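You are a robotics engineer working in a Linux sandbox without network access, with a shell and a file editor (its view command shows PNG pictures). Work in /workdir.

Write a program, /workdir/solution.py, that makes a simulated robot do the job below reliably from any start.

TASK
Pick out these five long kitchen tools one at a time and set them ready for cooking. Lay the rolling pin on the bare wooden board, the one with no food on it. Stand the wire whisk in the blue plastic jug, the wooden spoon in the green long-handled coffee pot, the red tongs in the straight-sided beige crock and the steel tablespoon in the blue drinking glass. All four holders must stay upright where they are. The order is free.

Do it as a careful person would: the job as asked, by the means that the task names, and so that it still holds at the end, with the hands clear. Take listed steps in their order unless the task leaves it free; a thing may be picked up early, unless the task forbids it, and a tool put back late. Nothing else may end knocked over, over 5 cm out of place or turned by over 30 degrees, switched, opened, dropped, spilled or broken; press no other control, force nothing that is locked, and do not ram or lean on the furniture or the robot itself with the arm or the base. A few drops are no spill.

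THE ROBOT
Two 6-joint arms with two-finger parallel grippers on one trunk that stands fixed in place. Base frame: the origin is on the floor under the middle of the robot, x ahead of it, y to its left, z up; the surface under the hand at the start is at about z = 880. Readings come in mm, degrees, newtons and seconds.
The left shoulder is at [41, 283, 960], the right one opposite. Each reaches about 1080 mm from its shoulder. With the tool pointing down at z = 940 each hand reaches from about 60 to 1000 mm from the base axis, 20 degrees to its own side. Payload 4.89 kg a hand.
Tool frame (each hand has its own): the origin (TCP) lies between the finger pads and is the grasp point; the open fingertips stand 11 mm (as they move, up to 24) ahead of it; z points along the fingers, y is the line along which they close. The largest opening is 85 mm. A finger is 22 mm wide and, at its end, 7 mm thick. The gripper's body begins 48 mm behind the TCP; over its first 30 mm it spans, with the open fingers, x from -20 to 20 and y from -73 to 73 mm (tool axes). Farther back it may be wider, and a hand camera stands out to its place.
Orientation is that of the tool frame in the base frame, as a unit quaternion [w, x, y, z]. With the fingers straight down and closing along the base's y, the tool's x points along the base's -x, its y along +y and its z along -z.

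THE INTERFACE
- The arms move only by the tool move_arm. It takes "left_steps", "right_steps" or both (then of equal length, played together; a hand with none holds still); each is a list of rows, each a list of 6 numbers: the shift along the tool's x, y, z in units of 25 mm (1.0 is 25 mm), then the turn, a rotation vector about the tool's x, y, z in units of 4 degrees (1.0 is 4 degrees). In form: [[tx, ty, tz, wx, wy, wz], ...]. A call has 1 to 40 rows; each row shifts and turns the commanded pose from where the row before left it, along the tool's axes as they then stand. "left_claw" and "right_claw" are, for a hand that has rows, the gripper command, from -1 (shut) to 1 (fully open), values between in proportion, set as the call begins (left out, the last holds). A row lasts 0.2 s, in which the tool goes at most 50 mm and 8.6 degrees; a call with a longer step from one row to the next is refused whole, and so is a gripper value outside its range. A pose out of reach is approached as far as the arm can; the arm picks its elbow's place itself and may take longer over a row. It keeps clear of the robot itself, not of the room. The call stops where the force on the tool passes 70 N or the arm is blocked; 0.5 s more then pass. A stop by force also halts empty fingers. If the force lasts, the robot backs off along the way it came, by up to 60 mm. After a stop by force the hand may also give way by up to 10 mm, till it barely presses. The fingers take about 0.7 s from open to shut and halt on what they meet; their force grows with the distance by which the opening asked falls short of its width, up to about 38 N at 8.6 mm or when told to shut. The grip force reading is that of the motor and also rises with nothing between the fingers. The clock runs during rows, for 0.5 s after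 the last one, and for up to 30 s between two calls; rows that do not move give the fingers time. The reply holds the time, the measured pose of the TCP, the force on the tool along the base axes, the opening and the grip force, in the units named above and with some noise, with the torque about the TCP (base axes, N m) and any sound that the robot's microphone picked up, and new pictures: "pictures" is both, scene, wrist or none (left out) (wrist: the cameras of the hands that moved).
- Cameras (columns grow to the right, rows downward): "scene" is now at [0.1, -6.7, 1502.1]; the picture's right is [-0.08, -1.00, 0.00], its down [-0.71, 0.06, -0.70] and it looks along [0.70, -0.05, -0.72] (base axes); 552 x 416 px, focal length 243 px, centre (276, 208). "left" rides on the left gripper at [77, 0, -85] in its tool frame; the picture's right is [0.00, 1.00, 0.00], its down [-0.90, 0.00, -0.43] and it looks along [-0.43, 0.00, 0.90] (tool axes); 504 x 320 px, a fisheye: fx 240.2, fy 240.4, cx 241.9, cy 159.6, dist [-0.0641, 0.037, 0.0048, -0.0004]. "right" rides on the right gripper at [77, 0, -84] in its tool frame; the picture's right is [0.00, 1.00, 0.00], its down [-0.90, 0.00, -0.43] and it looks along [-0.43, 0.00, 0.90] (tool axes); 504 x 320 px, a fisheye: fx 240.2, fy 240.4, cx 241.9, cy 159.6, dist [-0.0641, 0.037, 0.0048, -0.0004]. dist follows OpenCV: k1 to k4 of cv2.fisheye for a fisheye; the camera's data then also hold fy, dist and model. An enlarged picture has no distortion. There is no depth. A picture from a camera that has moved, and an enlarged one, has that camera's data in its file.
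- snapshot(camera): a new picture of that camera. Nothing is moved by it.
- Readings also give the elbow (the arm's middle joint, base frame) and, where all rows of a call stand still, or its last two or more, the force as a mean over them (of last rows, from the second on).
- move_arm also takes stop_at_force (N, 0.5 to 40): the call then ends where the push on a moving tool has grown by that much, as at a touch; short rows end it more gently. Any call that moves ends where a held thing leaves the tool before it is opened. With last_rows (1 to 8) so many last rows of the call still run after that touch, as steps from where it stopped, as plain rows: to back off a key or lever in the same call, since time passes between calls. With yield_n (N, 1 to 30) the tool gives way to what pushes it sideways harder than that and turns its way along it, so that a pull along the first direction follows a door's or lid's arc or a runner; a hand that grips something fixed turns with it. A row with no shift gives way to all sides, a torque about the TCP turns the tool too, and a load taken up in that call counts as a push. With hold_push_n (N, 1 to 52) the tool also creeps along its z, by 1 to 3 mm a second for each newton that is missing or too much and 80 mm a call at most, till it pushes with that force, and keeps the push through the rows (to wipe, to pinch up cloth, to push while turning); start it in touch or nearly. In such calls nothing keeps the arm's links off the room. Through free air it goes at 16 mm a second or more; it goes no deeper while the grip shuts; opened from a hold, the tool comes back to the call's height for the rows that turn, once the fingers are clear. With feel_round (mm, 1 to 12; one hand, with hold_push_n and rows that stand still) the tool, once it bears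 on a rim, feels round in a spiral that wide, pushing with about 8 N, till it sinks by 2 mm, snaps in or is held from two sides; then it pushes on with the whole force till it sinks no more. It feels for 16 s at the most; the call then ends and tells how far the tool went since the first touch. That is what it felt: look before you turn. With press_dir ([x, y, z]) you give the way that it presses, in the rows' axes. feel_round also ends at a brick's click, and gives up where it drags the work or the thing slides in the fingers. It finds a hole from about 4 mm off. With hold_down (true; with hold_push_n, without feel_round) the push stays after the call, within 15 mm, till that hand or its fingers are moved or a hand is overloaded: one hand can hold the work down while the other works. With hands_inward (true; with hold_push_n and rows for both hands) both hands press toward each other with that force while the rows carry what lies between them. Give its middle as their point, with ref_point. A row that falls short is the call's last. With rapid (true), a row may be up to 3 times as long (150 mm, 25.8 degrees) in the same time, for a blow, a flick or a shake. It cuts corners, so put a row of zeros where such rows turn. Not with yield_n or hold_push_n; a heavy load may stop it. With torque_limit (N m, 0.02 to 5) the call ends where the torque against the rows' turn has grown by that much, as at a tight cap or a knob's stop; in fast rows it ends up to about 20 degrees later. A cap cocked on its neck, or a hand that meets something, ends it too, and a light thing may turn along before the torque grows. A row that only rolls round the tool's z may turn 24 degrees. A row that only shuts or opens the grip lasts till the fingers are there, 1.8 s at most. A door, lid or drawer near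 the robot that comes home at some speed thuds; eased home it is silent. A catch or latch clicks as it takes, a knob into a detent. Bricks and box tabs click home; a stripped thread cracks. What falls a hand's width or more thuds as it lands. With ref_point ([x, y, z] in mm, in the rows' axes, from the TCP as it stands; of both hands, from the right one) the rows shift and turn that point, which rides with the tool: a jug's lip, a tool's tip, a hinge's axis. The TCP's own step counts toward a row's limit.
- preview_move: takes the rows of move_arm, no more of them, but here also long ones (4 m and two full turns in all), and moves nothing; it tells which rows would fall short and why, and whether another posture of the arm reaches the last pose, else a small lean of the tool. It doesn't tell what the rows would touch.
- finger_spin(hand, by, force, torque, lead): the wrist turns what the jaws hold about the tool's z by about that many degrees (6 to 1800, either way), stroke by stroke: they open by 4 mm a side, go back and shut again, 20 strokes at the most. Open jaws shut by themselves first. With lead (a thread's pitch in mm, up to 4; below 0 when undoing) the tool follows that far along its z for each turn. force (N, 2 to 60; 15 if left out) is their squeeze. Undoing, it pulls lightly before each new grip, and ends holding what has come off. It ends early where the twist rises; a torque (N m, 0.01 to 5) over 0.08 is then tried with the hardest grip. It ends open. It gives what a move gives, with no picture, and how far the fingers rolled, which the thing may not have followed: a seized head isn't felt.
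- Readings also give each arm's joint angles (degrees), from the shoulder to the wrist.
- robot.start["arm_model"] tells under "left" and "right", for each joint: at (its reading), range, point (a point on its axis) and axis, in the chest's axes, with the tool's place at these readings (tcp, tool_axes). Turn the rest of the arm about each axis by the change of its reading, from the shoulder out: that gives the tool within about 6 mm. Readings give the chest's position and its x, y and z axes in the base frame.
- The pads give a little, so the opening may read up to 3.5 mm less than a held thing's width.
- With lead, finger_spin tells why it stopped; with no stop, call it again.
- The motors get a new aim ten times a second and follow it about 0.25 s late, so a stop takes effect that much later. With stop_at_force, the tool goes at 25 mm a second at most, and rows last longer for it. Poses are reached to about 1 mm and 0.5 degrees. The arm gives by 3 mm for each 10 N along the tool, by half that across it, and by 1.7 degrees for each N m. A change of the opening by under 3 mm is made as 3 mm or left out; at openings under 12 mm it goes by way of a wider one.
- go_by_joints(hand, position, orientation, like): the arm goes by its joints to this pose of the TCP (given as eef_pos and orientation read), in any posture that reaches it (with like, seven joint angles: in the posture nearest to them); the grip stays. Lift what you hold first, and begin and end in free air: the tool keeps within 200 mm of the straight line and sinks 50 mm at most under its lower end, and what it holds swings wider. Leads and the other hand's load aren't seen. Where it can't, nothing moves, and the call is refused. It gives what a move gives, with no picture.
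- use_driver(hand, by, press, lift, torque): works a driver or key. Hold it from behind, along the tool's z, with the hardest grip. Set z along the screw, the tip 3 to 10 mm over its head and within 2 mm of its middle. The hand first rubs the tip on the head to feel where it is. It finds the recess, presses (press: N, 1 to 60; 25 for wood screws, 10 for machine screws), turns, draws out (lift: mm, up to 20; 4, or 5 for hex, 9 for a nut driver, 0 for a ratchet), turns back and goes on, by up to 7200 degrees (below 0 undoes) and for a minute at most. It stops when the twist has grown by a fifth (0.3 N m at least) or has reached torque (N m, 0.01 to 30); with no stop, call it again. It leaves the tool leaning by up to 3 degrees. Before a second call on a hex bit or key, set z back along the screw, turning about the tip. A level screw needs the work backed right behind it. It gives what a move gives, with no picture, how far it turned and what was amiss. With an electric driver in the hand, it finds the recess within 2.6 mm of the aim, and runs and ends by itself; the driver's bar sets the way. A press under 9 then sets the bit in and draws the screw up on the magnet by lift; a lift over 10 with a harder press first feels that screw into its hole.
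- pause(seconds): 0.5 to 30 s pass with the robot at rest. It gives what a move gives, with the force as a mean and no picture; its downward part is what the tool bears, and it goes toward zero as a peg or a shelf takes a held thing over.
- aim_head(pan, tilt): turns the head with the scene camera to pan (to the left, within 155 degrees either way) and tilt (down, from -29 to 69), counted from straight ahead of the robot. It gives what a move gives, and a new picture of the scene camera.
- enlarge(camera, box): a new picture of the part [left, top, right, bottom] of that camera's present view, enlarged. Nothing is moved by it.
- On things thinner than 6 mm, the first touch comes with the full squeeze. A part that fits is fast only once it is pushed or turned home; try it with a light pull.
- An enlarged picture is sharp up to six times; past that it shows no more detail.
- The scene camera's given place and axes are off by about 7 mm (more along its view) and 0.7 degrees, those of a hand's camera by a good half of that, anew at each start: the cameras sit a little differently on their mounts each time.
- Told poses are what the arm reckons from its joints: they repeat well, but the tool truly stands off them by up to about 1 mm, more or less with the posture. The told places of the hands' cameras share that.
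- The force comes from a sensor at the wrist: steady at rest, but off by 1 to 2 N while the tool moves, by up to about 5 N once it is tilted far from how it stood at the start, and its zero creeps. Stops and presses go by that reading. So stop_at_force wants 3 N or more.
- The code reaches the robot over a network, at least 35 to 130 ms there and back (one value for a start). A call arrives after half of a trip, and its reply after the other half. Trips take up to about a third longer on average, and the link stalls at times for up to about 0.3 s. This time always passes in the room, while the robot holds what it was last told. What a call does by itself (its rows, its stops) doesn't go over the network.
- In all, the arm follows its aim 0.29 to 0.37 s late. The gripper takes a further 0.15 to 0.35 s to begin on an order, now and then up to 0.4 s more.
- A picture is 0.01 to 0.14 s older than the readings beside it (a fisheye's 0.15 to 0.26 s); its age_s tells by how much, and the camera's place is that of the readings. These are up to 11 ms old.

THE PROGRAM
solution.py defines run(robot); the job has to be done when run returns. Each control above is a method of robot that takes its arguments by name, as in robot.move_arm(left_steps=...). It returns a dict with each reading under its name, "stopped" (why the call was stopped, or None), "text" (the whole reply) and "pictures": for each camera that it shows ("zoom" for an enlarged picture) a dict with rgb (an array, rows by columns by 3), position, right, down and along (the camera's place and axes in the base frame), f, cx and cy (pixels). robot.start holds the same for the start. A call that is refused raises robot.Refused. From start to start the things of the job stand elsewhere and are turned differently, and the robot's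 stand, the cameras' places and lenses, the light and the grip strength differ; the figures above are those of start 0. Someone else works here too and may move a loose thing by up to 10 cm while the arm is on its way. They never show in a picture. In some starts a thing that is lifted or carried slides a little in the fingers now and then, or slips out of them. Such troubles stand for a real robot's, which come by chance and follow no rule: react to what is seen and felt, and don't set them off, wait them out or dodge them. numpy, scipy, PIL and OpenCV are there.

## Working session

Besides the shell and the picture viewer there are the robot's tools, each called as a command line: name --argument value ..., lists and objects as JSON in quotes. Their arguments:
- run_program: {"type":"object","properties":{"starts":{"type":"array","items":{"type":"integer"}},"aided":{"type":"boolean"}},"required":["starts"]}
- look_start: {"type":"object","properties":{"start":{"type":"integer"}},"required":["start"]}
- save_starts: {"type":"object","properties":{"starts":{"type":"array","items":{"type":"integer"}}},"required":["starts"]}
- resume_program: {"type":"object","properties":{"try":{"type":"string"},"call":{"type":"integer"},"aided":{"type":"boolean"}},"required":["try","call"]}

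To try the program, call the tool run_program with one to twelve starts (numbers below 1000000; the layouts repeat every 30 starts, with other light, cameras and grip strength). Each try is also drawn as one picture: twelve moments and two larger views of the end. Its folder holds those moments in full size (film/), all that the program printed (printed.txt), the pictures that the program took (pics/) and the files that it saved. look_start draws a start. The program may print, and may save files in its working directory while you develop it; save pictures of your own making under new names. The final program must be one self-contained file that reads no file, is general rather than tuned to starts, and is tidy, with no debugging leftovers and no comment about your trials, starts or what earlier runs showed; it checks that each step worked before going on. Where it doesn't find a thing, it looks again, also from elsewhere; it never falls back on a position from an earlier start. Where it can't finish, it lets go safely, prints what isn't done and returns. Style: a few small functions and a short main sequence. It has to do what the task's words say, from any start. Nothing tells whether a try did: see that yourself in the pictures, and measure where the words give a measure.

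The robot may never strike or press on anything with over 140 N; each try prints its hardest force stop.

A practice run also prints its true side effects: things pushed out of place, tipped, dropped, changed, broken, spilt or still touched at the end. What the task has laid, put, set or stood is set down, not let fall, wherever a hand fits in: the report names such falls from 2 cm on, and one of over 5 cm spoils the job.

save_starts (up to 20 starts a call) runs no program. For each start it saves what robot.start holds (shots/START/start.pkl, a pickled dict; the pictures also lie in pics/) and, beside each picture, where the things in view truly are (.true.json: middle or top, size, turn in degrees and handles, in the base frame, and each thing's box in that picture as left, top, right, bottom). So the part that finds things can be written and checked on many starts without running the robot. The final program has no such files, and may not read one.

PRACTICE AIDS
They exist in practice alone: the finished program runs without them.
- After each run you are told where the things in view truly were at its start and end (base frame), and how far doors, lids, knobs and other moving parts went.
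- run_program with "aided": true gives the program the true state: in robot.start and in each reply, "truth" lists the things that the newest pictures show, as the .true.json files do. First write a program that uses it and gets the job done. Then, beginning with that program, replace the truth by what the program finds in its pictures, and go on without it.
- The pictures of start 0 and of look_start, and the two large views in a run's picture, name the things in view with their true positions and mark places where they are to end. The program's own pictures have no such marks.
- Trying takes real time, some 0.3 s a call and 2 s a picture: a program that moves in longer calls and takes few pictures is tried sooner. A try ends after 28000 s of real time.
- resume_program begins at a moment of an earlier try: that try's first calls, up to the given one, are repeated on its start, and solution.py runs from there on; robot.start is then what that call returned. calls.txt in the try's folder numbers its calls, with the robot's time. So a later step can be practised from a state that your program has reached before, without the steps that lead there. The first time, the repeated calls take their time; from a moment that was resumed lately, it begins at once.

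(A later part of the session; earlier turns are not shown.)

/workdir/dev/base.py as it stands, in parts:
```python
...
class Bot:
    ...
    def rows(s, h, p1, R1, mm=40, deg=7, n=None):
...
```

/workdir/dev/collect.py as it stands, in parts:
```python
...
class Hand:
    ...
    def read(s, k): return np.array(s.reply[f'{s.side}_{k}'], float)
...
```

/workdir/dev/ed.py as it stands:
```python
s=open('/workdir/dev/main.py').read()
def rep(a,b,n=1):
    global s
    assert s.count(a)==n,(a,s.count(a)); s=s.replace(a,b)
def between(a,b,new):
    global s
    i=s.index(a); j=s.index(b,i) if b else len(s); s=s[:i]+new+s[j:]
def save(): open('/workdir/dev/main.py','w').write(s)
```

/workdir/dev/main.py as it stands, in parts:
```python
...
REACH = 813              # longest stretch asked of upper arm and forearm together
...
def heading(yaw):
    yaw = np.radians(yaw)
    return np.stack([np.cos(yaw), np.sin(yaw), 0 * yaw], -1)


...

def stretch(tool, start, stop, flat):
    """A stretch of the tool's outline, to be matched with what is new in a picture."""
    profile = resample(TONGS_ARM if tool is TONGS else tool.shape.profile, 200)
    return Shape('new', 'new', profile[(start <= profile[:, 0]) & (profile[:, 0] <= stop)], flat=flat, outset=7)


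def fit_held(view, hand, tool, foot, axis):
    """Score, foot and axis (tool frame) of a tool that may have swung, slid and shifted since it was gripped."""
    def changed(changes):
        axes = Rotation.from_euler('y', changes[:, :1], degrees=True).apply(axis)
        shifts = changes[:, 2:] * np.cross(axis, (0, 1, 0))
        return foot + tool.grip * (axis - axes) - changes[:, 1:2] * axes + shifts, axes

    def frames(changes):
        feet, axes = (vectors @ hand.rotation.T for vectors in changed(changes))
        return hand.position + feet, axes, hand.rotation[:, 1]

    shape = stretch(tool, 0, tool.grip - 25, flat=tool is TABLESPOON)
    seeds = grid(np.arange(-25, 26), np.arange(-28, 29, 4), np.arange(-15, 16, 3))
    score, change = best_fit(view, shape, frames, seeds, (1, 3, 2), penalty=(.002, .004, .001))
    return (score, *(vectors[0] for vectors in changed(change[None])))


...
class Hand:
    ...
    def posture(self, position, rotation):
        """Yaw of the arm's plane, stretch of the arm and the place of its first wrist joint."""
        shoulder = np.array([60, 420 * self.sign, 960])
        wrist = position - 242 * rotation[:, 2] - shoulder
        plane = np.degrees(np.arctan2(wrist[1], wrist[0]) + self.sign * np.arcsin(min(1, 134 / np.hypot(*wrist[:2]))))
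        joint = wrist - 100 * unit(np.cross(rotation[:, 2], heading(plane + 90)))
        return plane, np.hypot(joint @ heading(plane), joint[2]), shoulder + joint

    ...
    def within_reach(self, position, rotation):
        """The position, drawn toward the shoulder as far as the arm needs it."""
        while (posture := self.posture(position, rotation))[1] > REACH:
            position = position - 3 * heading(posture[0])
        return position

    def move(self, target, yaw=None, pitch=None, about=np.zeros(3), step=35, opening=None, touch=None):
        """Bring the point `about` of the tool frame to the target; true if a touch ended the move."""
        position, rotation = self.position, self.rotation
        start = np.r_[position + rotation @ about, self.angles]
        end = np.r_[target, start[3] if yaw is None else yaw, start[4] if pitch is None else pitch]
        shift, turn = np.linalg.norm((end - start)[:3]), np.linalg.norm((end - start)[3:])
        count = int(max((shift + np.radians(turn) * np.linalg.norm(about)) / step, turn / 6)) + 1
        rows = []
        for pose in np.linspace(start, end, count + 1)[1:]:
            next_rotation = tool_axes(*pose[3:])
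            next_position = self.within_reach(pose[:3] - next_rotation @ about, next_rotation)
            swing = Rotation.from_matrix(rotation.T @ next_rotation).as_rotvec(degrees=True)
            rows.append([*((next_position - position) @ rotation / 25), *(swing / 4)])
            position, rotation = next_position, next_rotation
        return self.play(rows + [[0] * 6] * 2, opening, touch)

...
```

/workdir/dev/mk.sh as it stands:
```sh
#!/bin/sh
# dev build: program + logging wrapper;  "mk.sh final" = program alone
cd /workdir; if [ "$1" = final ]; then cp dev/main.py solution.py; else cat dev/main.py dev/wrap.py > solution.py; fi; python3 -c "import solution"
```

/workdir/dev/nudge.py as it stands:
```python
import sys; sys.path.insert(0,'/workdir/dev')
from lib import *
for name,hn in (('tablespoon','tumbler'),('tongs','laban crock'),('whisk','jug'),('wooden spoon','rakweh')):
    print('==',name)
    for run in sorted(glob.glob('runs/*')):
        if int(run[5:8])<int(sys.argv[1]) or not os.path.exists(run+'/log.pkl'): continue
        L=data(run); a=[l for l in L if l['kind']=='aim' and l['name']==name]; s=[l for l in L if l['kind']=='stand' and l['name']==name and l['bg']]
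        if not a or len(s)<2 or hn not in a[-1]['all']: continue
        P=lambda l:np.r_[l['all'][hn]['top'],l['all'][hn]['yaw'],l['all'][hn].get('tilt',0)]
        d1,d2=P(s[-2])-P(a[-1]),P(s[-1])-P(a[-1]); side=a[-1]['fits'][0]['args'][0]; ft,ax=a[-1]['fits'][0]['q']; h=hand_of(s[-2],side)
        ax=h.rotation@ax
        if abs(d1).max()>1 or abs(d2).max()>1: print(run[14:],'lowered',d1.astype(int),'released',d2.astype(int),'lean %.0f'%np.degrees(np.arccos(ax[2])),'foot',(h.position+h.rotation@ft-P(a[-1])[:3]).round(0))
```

run_program --starts '[162,151,156,169,157,159,161,165,167,170,172,173]' --aided true

```text
start 162: the program ran to its end; ended at 492 s after 233 calls; force stops 0; side effects: none; picture: runs/019_start162/film.png
truly, at the start (base frame, mm): rolling pin middle [665.0, 70.0, 915.0], turned 180.0 degrees; bread board middle [570.0, -357.0, 886.0], turned -92.0 degrees; tablespoon middle [634.0, -175.0, 883.0], turned 90.0 degrees; tumbler top [1018.0, 82.0, 890.0], turned 121.0 degrees; tongs middle [704.0, -16.0, 905.0], turned 177.0 degrees; laban crock top [850.0, -180.0, 886.0], turned 90.0 degrees; whisk middle [700.0, 145.0, 911.0], turned 180.0 degrees; jug top [733.0, 389.0, 884.0], turned 103.0 degrees; wooden spoon middle [700.0, 1.0, 892.0], turned -179.0 degrees; rakweh top [586.0, 418.0, 884.0], turned 90.0 degrees; coffee pot middle [586.0, 487.0, 955.0], turned 90.0 degrees; measuring jug middle [727.0, 413.0, 945.0], turned 103.0 degrees; orange half middle [823.0, -325.0, 915.0], turned 90.0 degrees; yoghurt crock middle [850.0, -180.0, 933.0], turned 90.0 degrees; round baking tray middle [700.0, 70.0, 894.0], turned 90.0 degrees; lemon half middle [823.0, -420.0, 911.0], turned 90.0 degrees
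truly, at the end (base frame, mm): rolling pin middle [570.0, -369.0, 920.0], turned 88.0 degrees; bread board middle [570.0, -357.0, 886.0], turned -92.0 degrees; tablespoon middle [1021.0, 61.0, 970.0], turned 105.0 degrees; tumbler top [1018.0, 82.0, 890.0], turned 121.0 degrees; tongs middle [900.0, -172.0, 1004.0], turned -7.0 degrees; laban crock top [850.0, -180.0, 886.0], turned 90.0 degrees; whisk middle [766.0, 397.0, 1007.0], turned -166.0 degrees; jug top [733.0, 388.0, 884.0], turned 103.0 degrees; wooden spoon middle [630.0, 432.0, 1004.0], turned 18.0 degrees; rakweh top [586.0, 418.0, 884.0], turned 90.0 degrees
truly, parts that move: coffee mill crank turns from 0 (shut) to 360 (open) degrees: 0 at the start, 0 to 0 on the way, 0 at the end; nutcracker crank turns from 0 (shut) to 1080 (open) degrees: 0 at the start, 0 to 0 on the way, 0 at the end; nutcracker ram slides from 0 (shut) to 31 (open) mm: 0 at the start, 0 to 0 on the way, 0 at the end; citrus press ram slides from 0 (shut) to 75 (open) mm: -0 at the start, -0 to -0 on the way, -0 at the end; dough press lever turns from 0 (shut) to 85 (open) degrees: -0 at the start, -0 to -0 on the way, -0 at the end
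 219.8 #104 stop stopped in row 3 (right hand): the held thing left the tool; the commanded pose is now the measured one
rolling pin: stopped in row 3 (right hand): the held thing left the tool; the commanded pose is now the measured one
All five tools are in their places.

start 151: the program ran to its end; ended at 491 s after 233 calls; force stops 0; side effects: none; picture: runs/019_start151/film.png
truly, at the start (base frame, mm): rolling pin middle [665.0, 20.0, 915.0], turned 180.0 degrees; bread board middle [630.0, -350.0, 886.0], turned 180.0 degrees; tablespoon middle [578.0, -240.0, 883.0], turned 90.0 degrees; tumbler top [1011.0, 52.0, 890.0], turned -106.0 degrees; tongs middle [704.0, -66.0, 904.0], turned 177.0 degrees; laban crock top [850.0, -230.0, 886.0], turned 90.0 degrees; whisk middle [708.0, 101.0, 911.0], turned -1.0 degrees; jug top [740.0, 320.0, 884.0], turned 90.0 degrees; wooden spoon middle [700.0, -49.0, 892.0], turned -179.0 degrees; rakweh top [572.0, 488.0, 884.0], turned -102.0 degrees; coffee pot middle [558.0, 421.0, 955.0], turned -102.0 degrees; measuring jug middle [740.0, 345.0, 945.0], turned 90.0 degrees; round baking tray middle [700.0, 20.0, 894.0], turned 90.0 degrees; yoghurt crock middle [850.0, -230.0, 933.0], turned 90.0 degrees
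truly, at the end (base frame, mm): rolling pin middle [634.0, -350.0, 920.0], turned -168.0 degrees; bread board middle [630.0, -350.0, 886.0], turned -180.0 degrees; tablespoon middle [1019.0, 32.0, 970.0], turned 107.0 degrees; tumbler top [1011.0, 52.0, 890.0], turned -106.0 degrees; tongs middle [899.0, -230.0, 1004.0], turned -18.0 degrees; laban crock top [850.0, -230.0, 886.0], turned 90.0 degrees; whisk middle [773.0, 316.0, 1007.0], turned 176.0 degrees; jug top [738.0, 319.0, 884.0], turned 91.0 degrees; wooden spoon middle [614.0, 507.0, 1006.0], turned 23.0 degrees; rakweh top [572.0, 488.0, 884.0], turned -102.0 degrees
truly, parts that move: coffee mill crank turns from 0 (shut) to 360 (open) degrees: 0 at the start, 0 to 0 on the way, 0 at the end; nutcracker crank turns from 0 (shut) to 1080 (open) degrees: 0 at the start, 0 to 0 on the way, 0 at the end; dough press lever turns from 0 (shut) to 85 (open) degrees: -0 at the start, -0 to -0 on the way, -0 at the end; nutcracker ram slides from 0 (shut) to 31 (open) mm: 0 at the start, 0 to 0 on the way, 0 at the end; citrus press ram slides from 0 (shut) to 75 (open) mm: -0 at the start, -0 to -0 on the way, -0 at the end
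 129.2 #64 stop stopped in row 5 (right hand): the held thing left the tool; the commanded pose is now the measured one
tongs: stopped in row 5 (right hand): the held thing left the tool; the commanded pose is now the measured one
All five tools are in their places.

start 156: the program ran to its end; ended at 475 s after 230 calls; force stops 0; side effects: none; picture: runs/019_start156/film.png
truly, at the start (base frame, mm): rolling pin middle [665.0, -30.0, 915.0], turned -180.0 degrees; bread board middle [630.0, -400.0, 886.0], turned -180.0 degrees; tablespoon middle [554.0, -279.0, 883.0], turned -80.0 degrees; tumbler top [1020.0, -60.0, 890.0], turned 158.0 degrees; tongs middle [704.0, -116.0, 905.0], turned 177.0 degrees; laban crock top [850.0, -280.0, 886.0], turned 90.0 degrees; whisk middle [700.0, 45.0, 911.0], turned -180.0 degrees; jug top [740.0, 270.0, 884.0], turned 90.0 degrees; wooden spoon middle [700.0, -99.0, 892.0], turned -179.0 degrees; coffee pot middle [609.0, 310.0, 955.0], turned -89.0 degrees; measuring jug middle [740.0, 295.0, 945.0], turned 90.0 degrees; orange half middle [823.0, -425.0, 915.0], turned 90.0 degrees; round baking tray middle [700.0, -30.0, 894.0], turned 90.0 degrees; yoghurt crock middle [850.0, -280.0, 933.0], turned 90.0 degrees; lemon half middle [823.0, -520.0, 911.0], turned 90.0 degrees; orange half middle [917.0, -425.0, 915.0], turned 90.0 degrees
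truly, at the end (base frame, mm): rolling pin middle [631.0, -396.0, 920.0], turned -168.0 degrees; bread board middle [630.0, -400.0, 886.0], turned -180.0 degrees; tablespoon middle [1044.0, -53.0, 976.0], turned 117.0 degrees; tumbler top [1020.0, -60.0, 890.0], turned 158.0 degrees; tongs middle [900.0, -278.0, 1004.0], turned -12.0 degrees; laban crock top [850.0, -280.0, 886.0], turned 90.0 degrees; whisk middle [777.0, 264.0, 1005.0], turned 174.0 degrees; jug top [740.0, 269.0, 884.0], turned 91.0 degrees; wooden spoon middle [652.0, 391.0, 1005.0], turned 14.0 degrees; rakweh top [607.0, 378.0, 884.0], turned -89.0 degrees
truly, parts that move: right bowl cupboard door turns from 0 (shut) to 100 (open) degrees: 0 at the start, 0 to 0 on the way, 0 at the end; coffee mill crank turns from 0 (shut) to 360 (open) degrees: 0 at the start, 0 to 0 on the way, 0 at the end; nutcracker crank turns from 0 (shut) to 1080 (open) degrees: 0 at the start, 0 to 0 on the way, 0 at the end; nutcracker ram slides from 0 (shut) to 31 (open) mm: 0 at the start, 0 to 0 on the way, 0 at the end; citrus press ram slides from 0 (shut) to 75 (open) mm: -0 at the start, -0 to -0 on the way, -0 at the end; dough press lever turns from 0 (shut) to 85 (open) degrees: -0 at the start, -0 to -0 on the way, -0 at the end
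whisk: the fingers missed the whisk
All five tools are in their places.

start 169: the program ran to its end; ended at 487 s after 236 calls; force stops 0; side effects: none; picture: runs/019_start169/film.png
truly, at the start (base frame, mm): rolling pin middle [665.0, 70.0, 915.0], turned 180.0 degrees; bread board middle [598.0, -375.0, 886.0], turned 54.0 degrees; tablespoon middle [623.0, -174.0, 883.0], turned 98.0 degrees; tumbler top [969.0, 101.0, 890.0], turned 173.0 degrees; tongs middle [704.0, -16.0, 905.0], turned 177.0 degrees; laban crock top [850.0, -180.0, 886.0], turned 90.0 degrees; whisk middle [700.0, 145.0, 911.0], turned 180.0 degrees; jug top [720.0, 408.0, 884.0], turned -83.0 degrees; wooden spoon middle [700.0, 1.0, 892.0], turned -179.0 degrees; rakweh top [590.0, 370.0, 884.0], turned 90.0 degrees; coffee pot middle [590.0, 439.0, 955.0], turned 90.0 degrees; measuring jug middle [723.0, 384.0, 945.0], turned -83.0 degrees; round baking tray middle [700.0, 70.0, 894.0], turned 90.0 degrees; orange half middle [823.0, -325.0, 915.0], turned 90.0 degrees; yoghurt crock middle [850.0, -180.0, 933.0], turned 90.0 degrees; dough ball middle [870.0, 325.0, 909.0], turned 90.0 degrees
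truly, at the end (base frame, mm): rolling pin middle [598.0, -371.0, 920.0], turned -126.0 degrees; bread board middle [598.0, -375.0, 886.0], turned 54.0 degrees; tablespoon middle [982.0, 116.0, 969.0], turned 131.0 degrees; tumbler top [969.0, 101.0, 890.0], turned 173.0 degrees; tongs middle [899.0, -179.0, 1004.0], turned -11.0 degrees; laban crock top [850.0, -180.0, 886.0], turned 90.0 degrees; whisk middle [755.0, 408.0, 1008.0], turned -177.0 degrees; jug top [721.0, 408.0, 884.0], turned -83.0 degrees; wooden spoon middle [636.0, 380.0, 1005.0], turned 9.0 degrees; rakweh top [590.0, 370.0, 884.0], turned 90.0 degrees
truly, parts that move: coffee mill crank turns from 0 (shut) to 360 (open) degrees: 0 at the start, 0 to 0 on the way, 0 at the end; nutcracker crank turns from 0 (shut) to 1080 (open) degrees: 0 at the start, 0 to 0 on the way, 0 at the end; nutcracker ram slides from 0 (shut) to 31 (open) mm: 0 at the start, 0 to 0 on the way, 0 at the end; citrus press ram slides from 0 (shut) to 75 (open) mm: -0 at the start, -0 to -0 on the way, -0 at the end; dough press lever turns from 0 (shut) to 85 (open) degrees: -0 at the start, -0 to -0 on the way, -0 at the end
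 295.2 #142 stop stopped in row 6 (left hand): the held thing left the tool; the commanded pose is now the measured one
whisk: stopped in row 6 (left hand): the held thing left the tool; the commanded pose is now the measured one
left hand: row 3 steps farther than a row can; nothing moved
left hand: row 1 steps farther than a row can; nothing moved
left hand: row 1 steps farther than a row can; nothing moved
All five tools are in their places.

start 157: the program ran to its end; ended at 438 s after 202 calls; force stops 0; side effects: none; picture: runs/019_start157/film.png
truly, at the start (base frame, mm): rolling pin middle [565.0, 20.0, 915.0], turned 180.0 degrees; bread board middle [566.0, -405.0, 886.0], turned -84.0 degrees; tablespoon middle [534.0, -225.0, 883.0], turned 90.0 degrees; tumbler top [911.0, -13.0, 890.0], turned 66.0 degrees; tongs middle [604.0, -66.0, 905.0], turned 177.0 degrees; laban crock top [750.0, -230.0, 886.0], turned 90.0 degrees; whisk middle [600.0, 95.0, 911.0], turned 180.0 degrees; jug top [631.0, 366.0, 884.0], turned -93.0 degrees; wooden spoon middle [600.0, -49.0, 892.0], turned -179.0 degrees; rakweh top [480.0, 367.0, 884.0], turned 102.0 degrees; measuring jug middle [630.0, 341.0, 945.0], turned -93.0 degrees; coffee pot middle [466.0, 434.0, 955.0], turned 102.0 degrees; yoghurt crock middle [750.0, -230.0, 933.0], turned 90.0 degrees; orange half middle [723.0, -375.0, 915.0], turned 90.0 degrees; round baking tray middle [600.0, 20.0, 894.0], turned 90.0 degrees; dough ball middle [770.0, 275.0, 909.0], turned 90.0 degrees
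truly, at the end (base frame, mm): rolling pin middle [563.0, -405.0, 920.0], turned 97.0 degrees; bread board middle [566.0, -405.0, 886.0], turned -84.0 degrees; tablespoon middle [936.0, -3.0, 976.0], turned 106.0 degrees; tumbler top [911.0, -13.0, 890.0], turned 66.0 degrees; tongs middle [799.0, -233.0, 1004.0], turned -19.0 degrees; laban crock top [750.0, -231.0, 886.0], turned 91.0 degrees; whisk middle [663.0, 367.0, 1008.0], turned -175.0 degrees; jug top [629.0, 367.0, 884.0], turned -93.0 degrees; wooden spoon middle [525.0, 374.0, 1006.0], turned 10.0 degrees; rakweh top [480.0, 367.0, 884.0], turned 102.0 degrees
truly, parts that move: coffee mill crank turns from 0 (shut) to 360 (open) degrees: 0 at the start, 0 to 0 on the way, 0 at the end; nutcracker crank turns from 0 (shut) to 1080 (open) degrees: 0 at the start, 0 to 0 on the way, 0 at the end; nutcracker ram slides from 0 (shut) to 31 (open) mm: 0 at the start, 0 to 0 on the way, 0 at the end; citrus press ram slides from 0 (shut) to 75 (open) mm: -0 at the start, -0 to -0 on the way, -0 at the end; dough press lever turns from 0 (shut) to 85 (open) degrees: -0 at the start, -0 to -0 on the way, -0 at the end
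All five tools are in their places.

start 159: the program ran to its end; ended at 433 s after 206 calls; force stops 0; side effects: none; picture: runs/019_start159/film.png
truly, at the start (base frame, mm): rolling pin middle [615.0, 20.0, 915.0], turned -180.0 degrees; bread board middle [529.0, -538.0, 886.0], turned 89.0 degrees; tablespoon middle [584.0, -225.0, 883.0], turned 90.0 degrees; tumbler top [962.0, 33.0, 890.0], turned 162.0 degrees; tongs middle [654.0, -66.0, 905.0], turned 177.0 degrees; laban crock top [800.0, -230.0, 886.0], turned 90.0 degrees; whisk middle [650.0, 95.0, 911.0], turned -180.0 degrees; jug top [690.0, 320.0, 884.0], turned 90.0 degrees; wooden spoon middle [650.0, -49.0, 892.0], turned -179.0 degrees; orange half middle [773.0, -375.0, 915.0], turned 90.0 degrees; lemon half middle [773.0, -470.0, 911.0], turned 90.0 degrees; yoghurt crock middle [800.0, -230.0, 933.0], turned 90.0 degrees; orange half middle [867.0, -375.0, 915.0], turned 90.0 degrees; fruit board middle [820.0, -470.0, 888.0], turned -90.0 degrees; pomegranate half middle [773.0, -565.0, 916.0], turned 90.0 degrees; lemon half middle [867.0, -470.0, 911.0], turned 90.0 degrees
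truly, at the end (base frame, mm): rolling pin middle [528.0, -535.0, 920.0], turned 89.0 degrees; bread board middle [529.0, -538.0, 886.0], turned 89.0 degrees; tablespoon middle [983.0, 31.0, 971.0], turned 162.0 degrees; tumbler top [962.0, 33.0, 890.0], turned 162.0 degrees; tongs middle [850.0, -228.0, 1004.0], turned -16.0 degrees; laban crock top [800.0, -230.0, 886.0], turned 91.0 degrees; whisk middle [725.0, 315.0, 1008.0], turned -180.0 degrees; jug top [690.0, 320.0, 884.0], turned 90.0 degrees; wooden spoon middle [556.0, 467.0, 1004.0], turned 28.0 degrees; rakweh top [515.0, 445.0, 884.0], turned 100.0 degrees; coffee pot middle [502.0, 513.0, 955.0], turned 100.0 degrees
truly, parts that move: coffee mill crank turns from 0 (shut) to 360 (open) degrees: 0 at the start, 0 to 0 on the way, 0 at the end; nutcracker crank turns from 0 (shut) to 1080 (open) degrees: 0 at the start, 0 to 0 on the way, 0 at the end; nutcracker ram slides from 0 (shut) to 31 (open) mm: 0 at the start, 0 to 0 on the way, 0 at the end; dough press lever turns from 0 (shut) to 85 (open) degrees: -0 at the start, -0 to -0 on the way, -0 at the end; citrus press ram slides from 0 (shut) to 75 (open) mm: -0 at the start, -0 to -0 on the way, -0 at the end; top table linen drawer slides from 0 (shut) to 580 (open) mm: 0 at the start, 0 to 0 on the way, 0 at the end; dough press ram slides from 0 (shut) to 86 (open) mm: -0 at the start, -0 to -0 on the way, -0 at the end
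All five tools are in their places.

start 161: the program ran to its end; ended at 484 s after 234 calls; force stops 0; side effects: none; picture: runs/019_start161/film.png
truly, at the start (base frame, mm): rolling pin middle [615.0, -30.0, 915.0], turned 180.0 degrees; bread board middle [581.0, -484.0, 886.0], turned -83.0 degrees; tablespoon middle [584.0, -275.0, 883.0], turned 90.0 degrees; tumbler top [949.0, -51.0, 890.0], turned 52.0 degrees; tongs middle [654.0, -116.0, 905.0], turned 177.0 degrees; laban crock top [800.0, -280.0, 886.0], turned 90.0 degrees; whisk middle [650.0, 45.0, 911.0], turned 180.0 degrees; jug top [690.0, 270.0, 884.0], turned 90.0 degrees; wooden spoon middle [650.0, -99.0, 892.0], turned -179.0 degrees; rakweh top [540.0, 270.0, 884.0], turned 90.0 degrees; coffee pot middle [540.0, 339.0, 955.0], turned 90.0 degrees; measuring jug middle [690.0, 295.0, 945.0], turned 90.0 degrees; round baking tray middle [650.0, -30.0, 894.0], turned 90.0 degrees; yoghurt crock middle [800.0, -280.0, 933.0], turned 90.0 degrees; orange half middle [773.0, -425.0, 915.0], turned 90.0 degrees; dough ball middle [820.0, 225.0, 909.0], turned 90.0 degrees
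truly, at the end (base frame, mm): rolling pin middle [577.0, -483.0, 920.0], turned 97.0 degrees; bread board middle [581.0, -484.0, 886.0], turned -83.0 degrees; tablespoon middle [975.0, -45.0, 976.0], turned 100.0 degrees; tumbler top [949.0, -51.0, 890.0], turned 52.0 degrees; tongs middle [848.0, -289.0, 1004.0], turned -26.0 degrees; laban crock top [800.0, -280.0, 886.0], turned 90.0 degrees; whisk middle [724.0, 266.0, 1007.0], turned 176.0 degrees; jug top [689.0, 269.0, 884.0], turned 91.0 degrees; wooden spoon middle [586.0, 264.0, 1006.0], turned -1.0 degrees; rakweh top [540.0, 270.0, 884.0], turned 90.0 degrees
truly, parts that move: coffee mill crank turns from 0 (shut) to 360 (open) degrees: 0 at the start, 0 to 0 on the way, 0 at the end; nutcracker crank turns from 0 (shut) to 1080 (open) degrees: 0 at the start, 0 to 0 on the way, 0 at the end; nutcracker ram slides from 0 (shut) to 31 (open) mm: 0 at the start, 0 to 0 on the way, 0 at the end; citrus press ram slides from 0 (shut) to 75 (open) mm: -0 at the start, -0 to -0 on the way, -0 at the end; dough press lever turns from 0 (shut) to 85 (open) degrees: -0 at the start, -0 to -0 on the way, -0 at the end
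whisk: the fingers missed the whisk
All five tools are in their places.

start 165: the program ran to its end; ended at 485 s after 238 calls; force stops 0; side effects: none; picture: runs/019_start165/film.png
truly, at the start (base frame, mm): rolling pin middle [665.0, 20.0, 915.0], turned 180.0 degrees; bread board middle [630.0, -350.0, 886.0], turned 180.0 degrees; tablespoon middle [634.0, -225.0, 883.0], turned 90.0 degrees; tumbler top [979.0, 19.0, 890.0], turned 107.0 degrees; tongs middle [704.0, -67.0, 904.0], turned 177.0 degrees; laban crock top [850.0, -230.0, 886.0], turned 90.0 degrees; whisk middle [697.0, 116.0, 911.0], turned -176.0 degrees; jug top [740.0, 320.0, 884.0], turned 90.0 degrees; wooden spoon middle [700.0, -49.0, 892.0], turned -179.0 degrees; rakweh top [560.0, 317.0, 884.0], turned 97.0 degrees; coffee pot middle [551.0, 385.0, 955.0], turned 97.0 degrees; measuring jug middle [740.0, 345.0, 945.0], turned 90.0 degrees; round baking tray middle [700.0, 20.0, 894.0], turned 90.0 degrees; yoghurt crock middle [850.0, -230.0, 933.0], turned 90.0 degrees; dough ball middle [870.0, 275.0, 909.0], turned 90.0 degrees
truly, at the end (base frame, mm): rolling pin middle [624.0, -342.0, 920.0], turned -170.0 degrees; bread board middle [630.0, -350.0, 886.0], turned 180.0 degrees; tablespoon middle [1003.0, 31.0, 977.0], turned 113.0 degrees; tumbler top [979.0, 19.0, 890.0], turned 107.0 degrees; tongs middle [899.0, -235.0, 1004.0], turned -16.0 degrees; laban crock top [850.0, -230.0, 886.0], turned 91.0 degrees; whisk middle [785.0, 324.0, 1000.0], turned -175.0 degrees; jug top [741.0, 319.0, 884.0], turned 91.0 degrees; wooden spoon middle [606.0, 320.0, 1006.0], turned 5.0 degrees; rakweh top [560.0, 317.0, 884.0], turned 97.0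 degrees
truly, parts that move: coffee mill crank turns from 0 (shut) to 360 (open) degrees: 0 at the start, 0 to 0 on the way, 0 at the end; nutcracker crank turns from 0 (shut) to 1080 (open) degrees: 0 at the start, 0 to 0 on the way, 0 at the end; nutcracker ram slides from 0 (shut) to 31 (open) mm: 0 at the start, 0 to 0 on the way, 0 at the end; citrus press ram slides from 0 (shut) to 75 (open) mm: -0 at the start, -0 to -0 on the way, -0 at the end; dough press lever turns from 0 (shut) to 85 (open) degrees: -0 at the start, -0 to -0 on the way, -0 at the end
whisk: the fingers missed the whisk
All five tools are in their places.

start 167: the program ran to its end; ended at 432 s after 202 calls; force stops 0; side effects: none; picture: runs/019_start167/film.png
truly, at the start (base frame, mm): rolling pin middle [615.0, 20.0, 915.0], turned -180.0 degrees; bread board middle [560.0, -535.0, 886.0], turned -118.0 degrees; tablespoon middle [584.0, -225.0, 883.0], turned 90.0 degrees; tumbler top [961.0, 47.0, 890.0], turned -60.0 degrees; tongs middle [654.0, -66.0, 905.0], turned 177.0 degrees; laban crock top [800.0, -230.0, 886.0], turned 90.0 degrees; whisk middle [650.0, 95.0, 911.0], turned -180.0 degrees; jug top [689.0, 420.0, 884.0], turned 91.0 degrees; wooden spoon middle [650.0, -49.0, 892.0], turned -179.0 degrees; rakweh top [540.0, 320.0, 884.0], turned 90.0 degrees; orange half middle [773.0, -375.0, 915.0], turned 90.0 degrees; yoghurt crock middle [800.0, -230.0, 933.0], turned 90.0 degrees; lemon half middle [773.0, -470.0, 911.0], turned 90.0 degrees; orange half middle [867.0, -375.0, 915.0], turned 90.0 degrees; coffee pot middle [540.0, 389.0, 955.0], turned 90.0 degrees; fruit board middle [820.0, -470.0, 888.0], turned -90.0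 degrees
truly, at the end (base frame, mm): rolling pin middle [559.0, -534.0, 920.0], turned 62.0 degrees; bread board middle [560.0, -535.0, 886.0], turned -118.0 degrees; tablespoon middle [986.0, 57.0, 976.0], turned 112.0 degrees; tumbler top [961.0, 47.0, 890.0], turned -60.0 degrees; tongs middle [850.0, -230.0, 1005.0], turned -20.0 degrees; laban crock top [800.0, -230.0, 886.0], turned 90.0 degrees; whisk middle [722.0, 422.0, 1008.0], turned -170.0 degrees; jug top [688.0, 419.0, 884.0], turned 92.0 degrees; wooden spoon middle [586.0, 324.0, 1006.0], turned 4.0 degrees; rakweh top [540.0, 320.0, 884.0], turned 90.0 degrees
truly, parts that move: coffee mill crank turns from 0 (shut) to 360 (open) degrees: 0 at the start, 0 to 0 on the way, 0 at the end; nutcracker crank turns from 0 (shut) to 1080 (open) degrees: 0 at the start, 0 to 0 on the way, 0 at the end; nutcracker ram slides from 0 (shut) to 31 (open) mm: 0 at the start, 0 to 0 on the way, 0 at the end; dough press lever turns from 0 (shut) to 85 (open) degrees: -0 at the start, -0 to -0 on the way, -0 at the end; citrus press ram slides from 0 (shut) to 75 (open) mm: -0 at the start, -0 to -0 on the way, -0 at the end; top table linen drawer slides from 0 (shut) to 580 (open) mm: 0 at the start, 0 to 0 on the way, 0 at the end
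All five tools are in their places.

start 170: the program ran to its end; ended at 423 s after 206 calls; force stops 0; side effects: none; picture: runs/019_start170/film.png
truly, at the start (base frame, mm): rolling pin middle [615.0, 20.0, 915.0], turned 180.0 degrees; bread board middle [570.0, -467.0, 886.0], turned 113.0 degrees; tablespoon middle [584.0, -225.0, 883.0], turned 90.0 degrees; tumbler top [939.0, -25.0, 890.0], turned 66.0 degrees; tongs middle [654.0, -66.0, 905.0], turned 177.0 degrees; laban crock top [800.0, -230.0, 886.0], turned 90.0 degrees; whisk middle [650.0, 95.0, 911.0], turned 180.0 degrees; jug top [676.0, 395.0, 884.0], turned 94.0 degrees; wooden spoon middle [650.0, -49.0, 892.0], turned -179.0 degrees; rakweh top [515.0, 428.0, 884.0], turned -96.0 degrees; round baking tray middle [650.0, 20.0, 894.0], turned 90.0 degrees; coffee pot middle [508.0, 360.0, 955.0], turned -96.0 degrees; measuring jug middle [674.0, 419.0, 945.0], turned 94.0 degrees; yoghurt crock middle [800.0, -230.0, 933.0], turned 90.0 degrees; dough ball middle [820.0, 275.0, 909.0], turned 90.0 degrees; orange half middle [773.0, -375.0, 915.0], turned 90.0 degrees
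truly, at the end (base frame, mm): rolling pin middle [567.0, -471.0, 920.0], turned 113.0 degrees; bread board middle [570.0, -467.0, 886.0], turned 113.0 degrees; tablespoon middle [964.0, -15.0, 976.0], turned 102.0 degrees; tumbler top [939.0, -25.0, 890.0], turned 66.0 degrees; tongs middle [849.0, -235.0, 1005.0], turned -25.0 degrees; laban crock top [800.0, -230.0, 886.0], turned 90.0 degrees; whisk middle [711.0, 393.0, 1007.0], turned -180.0 degrees; jug top [676.0, 394.0, 884.0], turned 94.0 degrees; wooden spoon middle [561.0, 437.0, 1004.0], turned 15.0 degrees; rakweh top [515.0, 428.0, 884.0], turned -96.0 degrees
truly, parts that move: coffee mill crank turns from 0 (shut) to 360 (open) degrees: 0 at the start, 0 to 0 on the way, 0 at the end; nutcracker crank turns from 0 (shut) to 1080 (open) degrees: 0 at the start, 0 to 0 on the way, 0 at the end; nutcracker ram slides from 0 (shut) to 31 (open) mm: 0 at the start, 0 to 0 on the way, 0 at the end; citrus press ram slides from 0 (shut) to 75 (open) mm: -0 at the start, -0 to -0 on the way, -0 at the end
All five tools are in their places.

start 172: the program ran to its end; ended at 426 s after 208 calls; force stops 0; side effects: none; picture: runs/019_start172/film.png
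truly, at the start (base frame, mm): rolling pin middle [565.0, -30.0, 915.0], turned 180.0 degrees; bread board middle [530.0, -400.0, 886.0], turned 180.0 degrees; tablespoon middle [534.0, -275.0, 883.0], turned 90.0 degrees; tumbler top [896.0, -55.0, 890.0], turned 156.0 degrees; tongs middle [604.0, -116.0, 905.0], turned 177.0 degrees; laban crock top [750.0, -280.0, 886.0], turned 90.0 degrees; whisk middle [600.0, 45.0, 911.0], turned 180.0 degrees; jug top [640.0, 270.0, 884.0], turned 90.0 degrees; wooden spoon middle [600.0, -99.0, 892.0], turned -179.0 degrees; rakweh top [490.0, 270.0, 884.0], turned 90.0 degrees; orange half middle [723.0, -425.0, 915.0], turned 90.0 degrees; coffee pot middle [490.0, 339.0, 955.0], turned 90.0 degrees; measuring jug middle [640.0, 295.0, 945.0], turned 90.0 degrees; yoghurt crock middle [750.0, -280.0, 933.0], turned 90.0 degrees; lemon half middle [723.0, -520.0, 911.0], turned 90.0 degrees; orange half middle [817.0, -425.0, 915.0], turned 90.0 degrees
truly, at the end (base frame, mm): rolling pin middle [534.0, -403.0, 920.0], turned -168.0 degrees; bread board middle [530.0, -400.0, 886.0], turned -180.0 degrees; tablespoon middle [922.0, -49.0, 977.0], turned 106.0 degrees; tumbler top [896.0, -55.0, 890.0], turned 156.0 degrees; tongs middle [800.0, -280.0, 1004.0], turned -17.0 degrees; laban crock top [750.0, -280.0, 886.0], turned 90.0 degrees; whisk middle [675.0, 266.0, 1007.0], turned 175.0 degrees; jug top [640.0, 269.0, 884.0], turned 91.0 degrees; wooden spoon middle [536.0, 275.0, 1006.0], turned -2.0 degrees; rakweh top [490.0, 270.0, 884.0], turned 90.0 degrees
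truly, parts that move: coffee mill crank turns from 0 (shut) to 360 (open) degrees: 0 at the start, 0 to 0 on the way, 0 at the end; nutcracker crank turns from 0 (shut) to 1080 (open) degrees: 0 at the start, 0 to 0 on the way, 0 at the end; nutcracker ram slides from 0 (shut) to 31 (open) mm: 0 at the start, 0 to 0 on the way, 0 at the end; citrus press ram slides from 0 (shut) to 75 (open) mm: -0 at the start, -0 to -0 on the way, -0 at the end; dough press lever turns from 0 (shut) to 85 (open) degrees: -0 at the start, -0 to -0 on the way, -0 at the end
All five tools are in their places.

start 173: the program ran to its end; ended at 469 s after 236 calls; force stops 0; side effects: none; picture: runs/019_start173/film.png
truly, at the start (base frame, mm): rolling pin middle [665.0, 20.0, 915.0], turned 180.0 degrees; bread board middle [630.0, -350.0, 886.0], turned 180.0 degrees; tablespoon middle [634.0, -225.0, 883.0], turned 90.0 degrees; tumbler top [952.0, -28.0, 890.0], turned 76.0 degrees; tongs middle [704.0, -66.0, 905.0], turned 177.0 degrees; laban crock top [850.0, -230.0, 886.0], turned 90.0 degrees; whisk middle [700.0, 95.0, 911.0], turned 180.0 degrees; jug top [740.0, 320.0, 884.0], turned 90.0 degrees; wooden spoon middle [700.0, -49.0, 892.0], turned -179.0 degrees; rakweh top [561.0, 437.0, 884.0], turned 87.0 degrees; measuring jug middle [740.0, 345.0, 945.0], turned 90.0 degrees; coffee pot middle [564.0, 506.0, 955.0], turned 87.0 degrees; round baking tray middle [700.0, 20.0, 894.0], turned 90.0 degrees; yoghurt crock middle [850.0, -230.0, 933.0], turned 90.0 degrees; dough ball middle [870.0, 275.0, 909.0], turned 90.0 degrees; orange half middle [823.0, -375.0, 915.0], turned 90.0 degrees
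truly, at the end (base frame, mm): rolling pin middle [622.0, -346.0, 920.0], turned -168.0 degrees; bread board middle [630.0, -350.0, 886.0], turned -180.0 degrees; tablespoon middle [977.0, -21.0, 977.0], turned 106.0 degrees; tumbler top [952.0, -28.0, 890.0], turned 76.0 degrees; tongs middle [898.0, -237.0, 1004.0], turned -22.0 degrees; laban crock top [850.0, -230.0, 886.0], turned 91.0 degrees; whisk middle [772.0, 316.0, 1007.0], turned 176.0 degrees; jug top [738.0, 319.0, 884.0], turned 91.0 degrees; wooden spoon middle [606.0, 449.0, 1003.0], turned 15.0 degrees; rakweh top [561.0, 437.0, 884.0], turned 87.0 degrees
truly, parts that move: coffee mill crank turns from 0 (shut) to 360 (open) degrees: 0 at the start, 0 to 0 on the way, 0 at the end; nutcracker crank turns from 0 (shut) to 1080 (open) degrees: 0 at the start, 0 to 0 on the way, 0 at the end; nutcracker ram slides from 0 (shut) to 31 (open) mm: 0 at the start, 0 to 0 on the way, 0 at the end; citrus press ram slides from 0 (shut) to 75 (open) mm: -0 at the start, -0 to -0 on the way, -0 at the end; dough press lever turns from 0 (shut) to 85 (open) degrees: -0 at the start, -0 to -0 on the way, -0 at the end
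whisk: the fingers missed the whisk
All five tools are in their places.
```

```bash
cd /workdir; export OMP_NUM_THREADS=1; grep -n -A22 "held thing left" runs/019_start169/dev.txt | cut -c1-200; grep -n -B6 "held thing left" runs/019_start169/dev.txt | cut -c1-200; sed -n 136,160p runs/019_start169/calls.txt
```

```text
74: 295.2 #142 stop stopped in row 6 (left hand): the held thing left the tool; the commanded pose is now the measured one
75- 299.5 #145 grip left 0 0.00 [ 702.8  155.7 1094. ] [ -0.4 -29.9]
76- 301.8 #146 grip left 15.00 14.80 [ 702.8  155.8 1094. ] [ -0.4 -29.9]
77- 307.5 #150 grip left 29.80 29.90 [ 613.2  178.1 1230.2] [ -0.4 -29.9]
78- 313.6 #154 grip left 44.90 44.90 [ 466.2  207.  1366.9] [ -0.4 -29.9]
79- 327.8 #164 survey left 160 fit_holder blue jug 0.60 [ 3.  -2.2]
80- 327.8 #164 survey left 160 fit_holder green pot 0.43 [ 1.7 -1.1]
81- 327.8 #164 survey left 158 fit_lying whisk 0.70 [ 4.1 -6.7 -3.1]
82- 327.8 #164 survey left 160 fit_lying whisk 0.73 [-5.1 -3.8 -1.4]
83- 327.8 #164 survey right 162 fit_lying whisk 0.70 [-8.1  0.6 -6.1]
84- 327.8 #164 survey right 164 fit_lying whisk 0.37 [  87.4 -272.5 -160.3]
85- 336.1 #167 hover left 167 fit_lying whisk 0.72 [-6.3 -3.8 -1.5]
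86- 345.3 #170 stop stopped in row 20 (left hand): the force on the tool changed by as much as was asked; the commanded pose now l
87- 349.2 #172 grip left 0 20.40 [745.  150.6 910.7] [ -1.3 -29.7]
88- 365.1 #178 grip right 85 85.20 [ 564.8   30.1 1300.2] [67.1 43.5]
89- 369.9 #183 held 183 whisk 0.33 foot change [ 2.5  0.  -4.3] true mark (along, off, side) [226.4  -1.8  -1.2]
90- 369.9 #183 aim right 183 fit_holder blue jug 0.60 [-2.7 -1.5]
91- 382.8 #186 stop stopped in row 19 (left hand): the force on the tool changed by as much as was asked; the commanded pose now l
92- 382.8 #187 stand right 187 fit_holder blue jug 0.55 [-3.  -1.3]
93- 385.0 #188 grip left 50 50.00 [ 757.8  414.5 1090.3] [10.2 48.2]
94- 390.6 #192 stand right 192 fit_standing whisk 0.57 [-42.7  -4.3  52.4  13.5  56.6]
95- 411.1 #204 survey left 198 fit_holder green pot 0.50 [ 2.5 -3.5]
96- 411.1 #204 survey left 200 fit_holder green pot 0.43 [ 1.5 -0.5]
68- 270.5 #132 survey left 128 fit_lying whisk 0.62 [ 2.4  3.3 -0.7]
69- 270.5 #132 survey right 130 fit_lying whisk 0.73 [-1.7  1.8 -1. ]
70- 270.5 #132 survey right 132 fit_lying whisk 0.33 [  45.8 -271.6   30.1]
71- 278.9 #135 hover left 135 fit_lying whisk 0.72 [-6.6  1.2 -0.5]
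72- 288.0 #138 stop stopped in row 19 (left hand): the force on the tool changed by as much as was asked; the commanded pose now l
73- 291.4 #140 grip left 0 20.10 [764.6 145.4 910.7] [ -0.4 -29.7]
74: 295.2 #142 stop stopped in row 6 (left hand): the held thing left the tool; the commanded pose is now the measured one
136 280.9 s move_arm
137 283.5 s move_arm
138 288.0 s move_arm
139 289.3 s move_arm
140 291.4 s move_arm
141 293.6 s move_arm
142 295.2 s move_arm
143 296.6 s move_arm
144 297.9 s move_arm
145 299.5 s move_arm
146 301.8 s move_arm
147 303.9 s move_arm
148 305.7 s move_arm
149 307.5 s move_arm
150 309.7 s move_arm
151 311.4 s move_arm
152 313.6 s move_arm
153 315.8 s move_arm
154 318.6 s move_arm
155 318.8 s enlarge
156 321.6 s move_arm
157 321.7 s enlarge
158 324.9 s move_arm
159 325.0 s enlarge
160 327.8 s move_arm
```

```bash
cd /workdir; export OMP_NUM_THREADS=1; cat > /tmp/e4.py <<'EOF'
exec(open('/workdir/dev/ed.py').read())
rep('''        while (posture := self.posture(position, rotation))[1] > REACH:
            position = position - 3 * heading(posture[0])
        return position
''','''        for _ in range(120):
            plane, stretch, _ = self.posture(position, rotation)
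            if stretch <= REACH:
                break
            position = position - 3 * heading(plane)
        return position
''')
rep('''            rows.append([*((next_position - position) @ rotation / 25), *(swing / 4)])
''','''            parts = int(np.linalg.norm(next_position - position) / 49) + 1
            rows += [[*((next_position - position) @ rotation / 25 / parts), *(swing / 4 / parts)]] * parts
''')
s=s.replace('def stretch(tool','def section(tool').replace('shape = stretch(tool','shape = section(tool').replace('"""A stretch of the tool','"""A section of the tool')
save()
EOF
python3 /tmp/e4.py; sh dev/mk.sh; python3 dev/summ.py 19; python3 dev/nudge.py 19 | tail -20; grep -h "stop" runs/019*/dev.txt | grep -v "as was asked" | cut -c1-150; for r in runs/019*; do echo $r $(grep -c " held " $r/dev.txt) $(tail -1 $r/dev.txt); done
```

```text
bare board   lay    lying      12 min 0.60(170#113) med 0.82 err [-1. -0.  0.] +-[13.  7.  1.] (159#113)
bare board   survey best       13 min 0.80(156#94) med 0.87 err [ 0. -0.  0.] +-[6. 8. 1.] (165#96)
                                   false max 0.41(170#92) 0.42(156#90)
beige crock  aim    holder     19 min 0.44(151#102) med 0.56 err [-2.  1.] +-[8. 5.] (159#75)
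beige crock  stand  holder     12 min 0.32(172#81) med 0.39 err [-1.  2.] +-[8. 6.] (159#81)
beige crock  survey best       25 min 0.56(165#14) med 0.63 err [-2. -0.] +-[8. 5.] (172#14)
                                   false max 0.29(159#10) 0.29(173#50)
blue glass   aim    holder     14 min 0.39(173#33) med 0.50 err [-1. -0.] +-[7. 4.] (159#35)
blue glass   stand  holder     12 min 0.34(173#37) med 0.44 err [-1.  0.] +-[9. 5.] (159#39)
blue glass   survey best       12 min 0.50(151#8) med 0.60 err [-1.  0.] +-[12.  5.] (172#12)
                                   false max 0.16(161#10) 0.18(157#10)
blue jug     aim    holder     17 min 0.60(169#183) med 0.75 err [-0. -0.] +-[5. 6.] (172#155)
blue jug     stand  holder     12 min 0.55(169#187) med 0.71 err [-1. -0.] +-[5. 6.] (172#159)
blue jug     survey best       55 min 0.57(169#128) med 0.72 err [ 0. -0.] +-[7. 4.] (159#50)
                                   false max 0.10(167#12) 0.10(170#12)
green pot    aim    holder     16 min 0.44(161#221) med 0.52 err [-1. -1.] +-[4. 6.] (172#195)
green pot    stand  holder     12 min 0.38(172#199) med 0.41 err [-1. -2.] +-[4. 7.] (172#199)
green pot    survey best       67 min 0.27(157#88) med 0.43 err [-1. -2.] +-[5. 5.] (151#50)
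                                   false max 0.17(157#12) 0.17(157#126)
rolling pin  hover  lying      19 min 0.67(159#101) med 0.74 err [ 1. -0. -0.] +-[13.  1.  0.] (162#99)
rolling pin  lay    lying      12 min 0.54(167#118) med 0.61 err [-1.  2.  0.] +-[14.  6.  1.] (169#120)
rolling pin  survey best       13 min 0.79(159#96) med 0.81 err [-4. -1. -0.] +-[8. 5. 1.] (170#96)
                                   false max 0.27(162#121) 0.29(167#92)
tablespoon   aim    held       14 min 0.42(169#33) med 0.66 err [98.  1.  0.] +-[5. 4. 2.] (159#35)
tablespoon   hover  lying      12 min 0.66(162#17) med 0.78 err [-4. -0. -0.] +-[3. 1. 0.] (172#17)
tablespoon   stand  standing   12 min 0.69(169#42) med 0.83
tablespoon   survey best       12 min 0.80(156#12) med 0.88 err [-2.  0. -0.] +-[6. 4. 1.] (172#14)
                                   false max 0.61(167#8) 0.62(172#8)
tongs        aim    held       19 min 0.39(151#102) med 0.43 err [113.  -1. -17.] +-[10.  5.  2.] (151#102)
tongs        hover  lying      21 min 0.50(161#61) med 0.54 err [7. 0. 0.] +-[8. 2. 1.] (156#57)
tongs        stand  standing   12 min 0.61(151#111) med 0.66
tongs        survey best       13 min 0.49(156#48) med 0.53 err [ 1. -1.  0.] +-[9. 4. 1.] (172#52)
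                                   false max 0.06(157#54) 0.06(170#54)
whisk        aim    held       17 min 0.19(167#149) med 0.39 err [227.  -2.   0.] +-[8. 6. 2.] (162#176)
whisk        hover  lying      26 min 0.66(157#131) med 0.72 err [-9.  2.  0.] +-[8. 5. 3.] (156#133)
whisk        stand  standing   12 min 0.51(161#188) med 0.60
whisk        survey best       17 min 0.67(173#132) med 0.73 err [-2.  1.  0.] +-[7. 6. 4.] (151#153)
                                   false max 0.44(173#130) 0.47(159#132)
wooden spoon aim    held       16 min 0.68(157#189) med 0.80 err [86. -0.  0.] +-[7. 4. 2.] (159#193)
wooden spoon hover  lying      13 min 0.85(172#179) med 0.91 err [2. 0. 0.] +-[2. 1. 1.] (159#177)
wooden spoon stand  standing   12 min 0.61(157#198) med 0.70
wooden spoon survey best       12 min 0.88(159#172) med 0.90 err [1. 0. 0.] +-[4. 4. 1.] (165#200)
                                   false max 0.52(151#199) 0.56(165#202)
== tablespoon
== tongs
== whisk
151 lowered [0 0 0 0 0] released [-2 -1  0  1  0] lean 12 foot [ 3.  2. -5.]
157 lowered [0 0 0 0 0] released [-2  1  0  0  0] lean 12 foot [-2. -1. -8.]
173 lowered [0 0 0 0 0] released [-2 -1  0  1  0] lean 12 foot [ 1. -0. -5.]
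== wooden spoon
 129.2 #64 stop stopped in row 5 (right hand): the held thing left the tool; the commanded pose is now the measured one
 219.8 #104 stop stopped in row 3 (right hand): the held thing left the tool; the commanded pose is now the measured one
 295.2 #142 stop stopped in row 6 (left hand): the held thing left the tool; the commanded pose is now the measured one
runs/019_start151 6 491.2 #233 cpu 26.32 {'left': [-2.6, 1.2, 6.0], 'right': [1.3, 0.1, 2.6]}
runs/019_start156 5 475.5 #230 cpu 25.74 {'left': [-2.7, 3.7, 6.6], 'right': [-0.2, 1.7, -4.4]}
runs/019_start157 4 437.9 #202 cpu 22.09 {'left': [-0.0, 0.8, 6.9], 'right': [-1.6, -2.0, 5.2]}
runs/019_start159 7 432.8 #206 cpu 22.78 {'left': [0.3, -0.6, 4.6], 'right': [-3.3, -0.3, -1.5]}
runs/019_start161 7 484.0 #234 cpu 26.29 {'left': [2.3, -3.8, 3.5], 'right': [-0.5, -0.2, -0.8]}
runs/019_start162 7 492.2 #233 cpu 26.69 {'left': [-5.9, -1.6, 0.4], 'right': [1.0, -0.1, 3.5]}
runs/019_start165 7 484.9 #238 cpu 26.22 {'left': [2.6, -1.1, 0.2], 'right': [-1.0, 0.9, 3.2]}
runs/019_start167 5 431.9 #202 cpu 22.23 {'left': [1.9, -1.8, 2.4], 'right': [4.8, 1.0, -2.5]}
runs/019_start169 6 487.2 #236 cpu 26.01 {'left': [-4.0, 4.0, 7.0], 'right': [-5.6, -2.5, 4.3]}
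runs/019_start170 5 423.0 #206 cpu 23.79 {'left': [2.5, 2.2, -1.5], 'right': [2.7, -0.1, -2.8]}
runs/019_start172 4 426.1 #208 cpu 22.97 {'left': [-3.2, -4.3, 5.7], 'right': [0.8, -1.3, -2.1]}
runs/019_start173 6 469.1 #236 cpu 26.78 {'left': [2.5, 1.7, -2.9], 'right': [1.1, -0.2, 5.7]}
```

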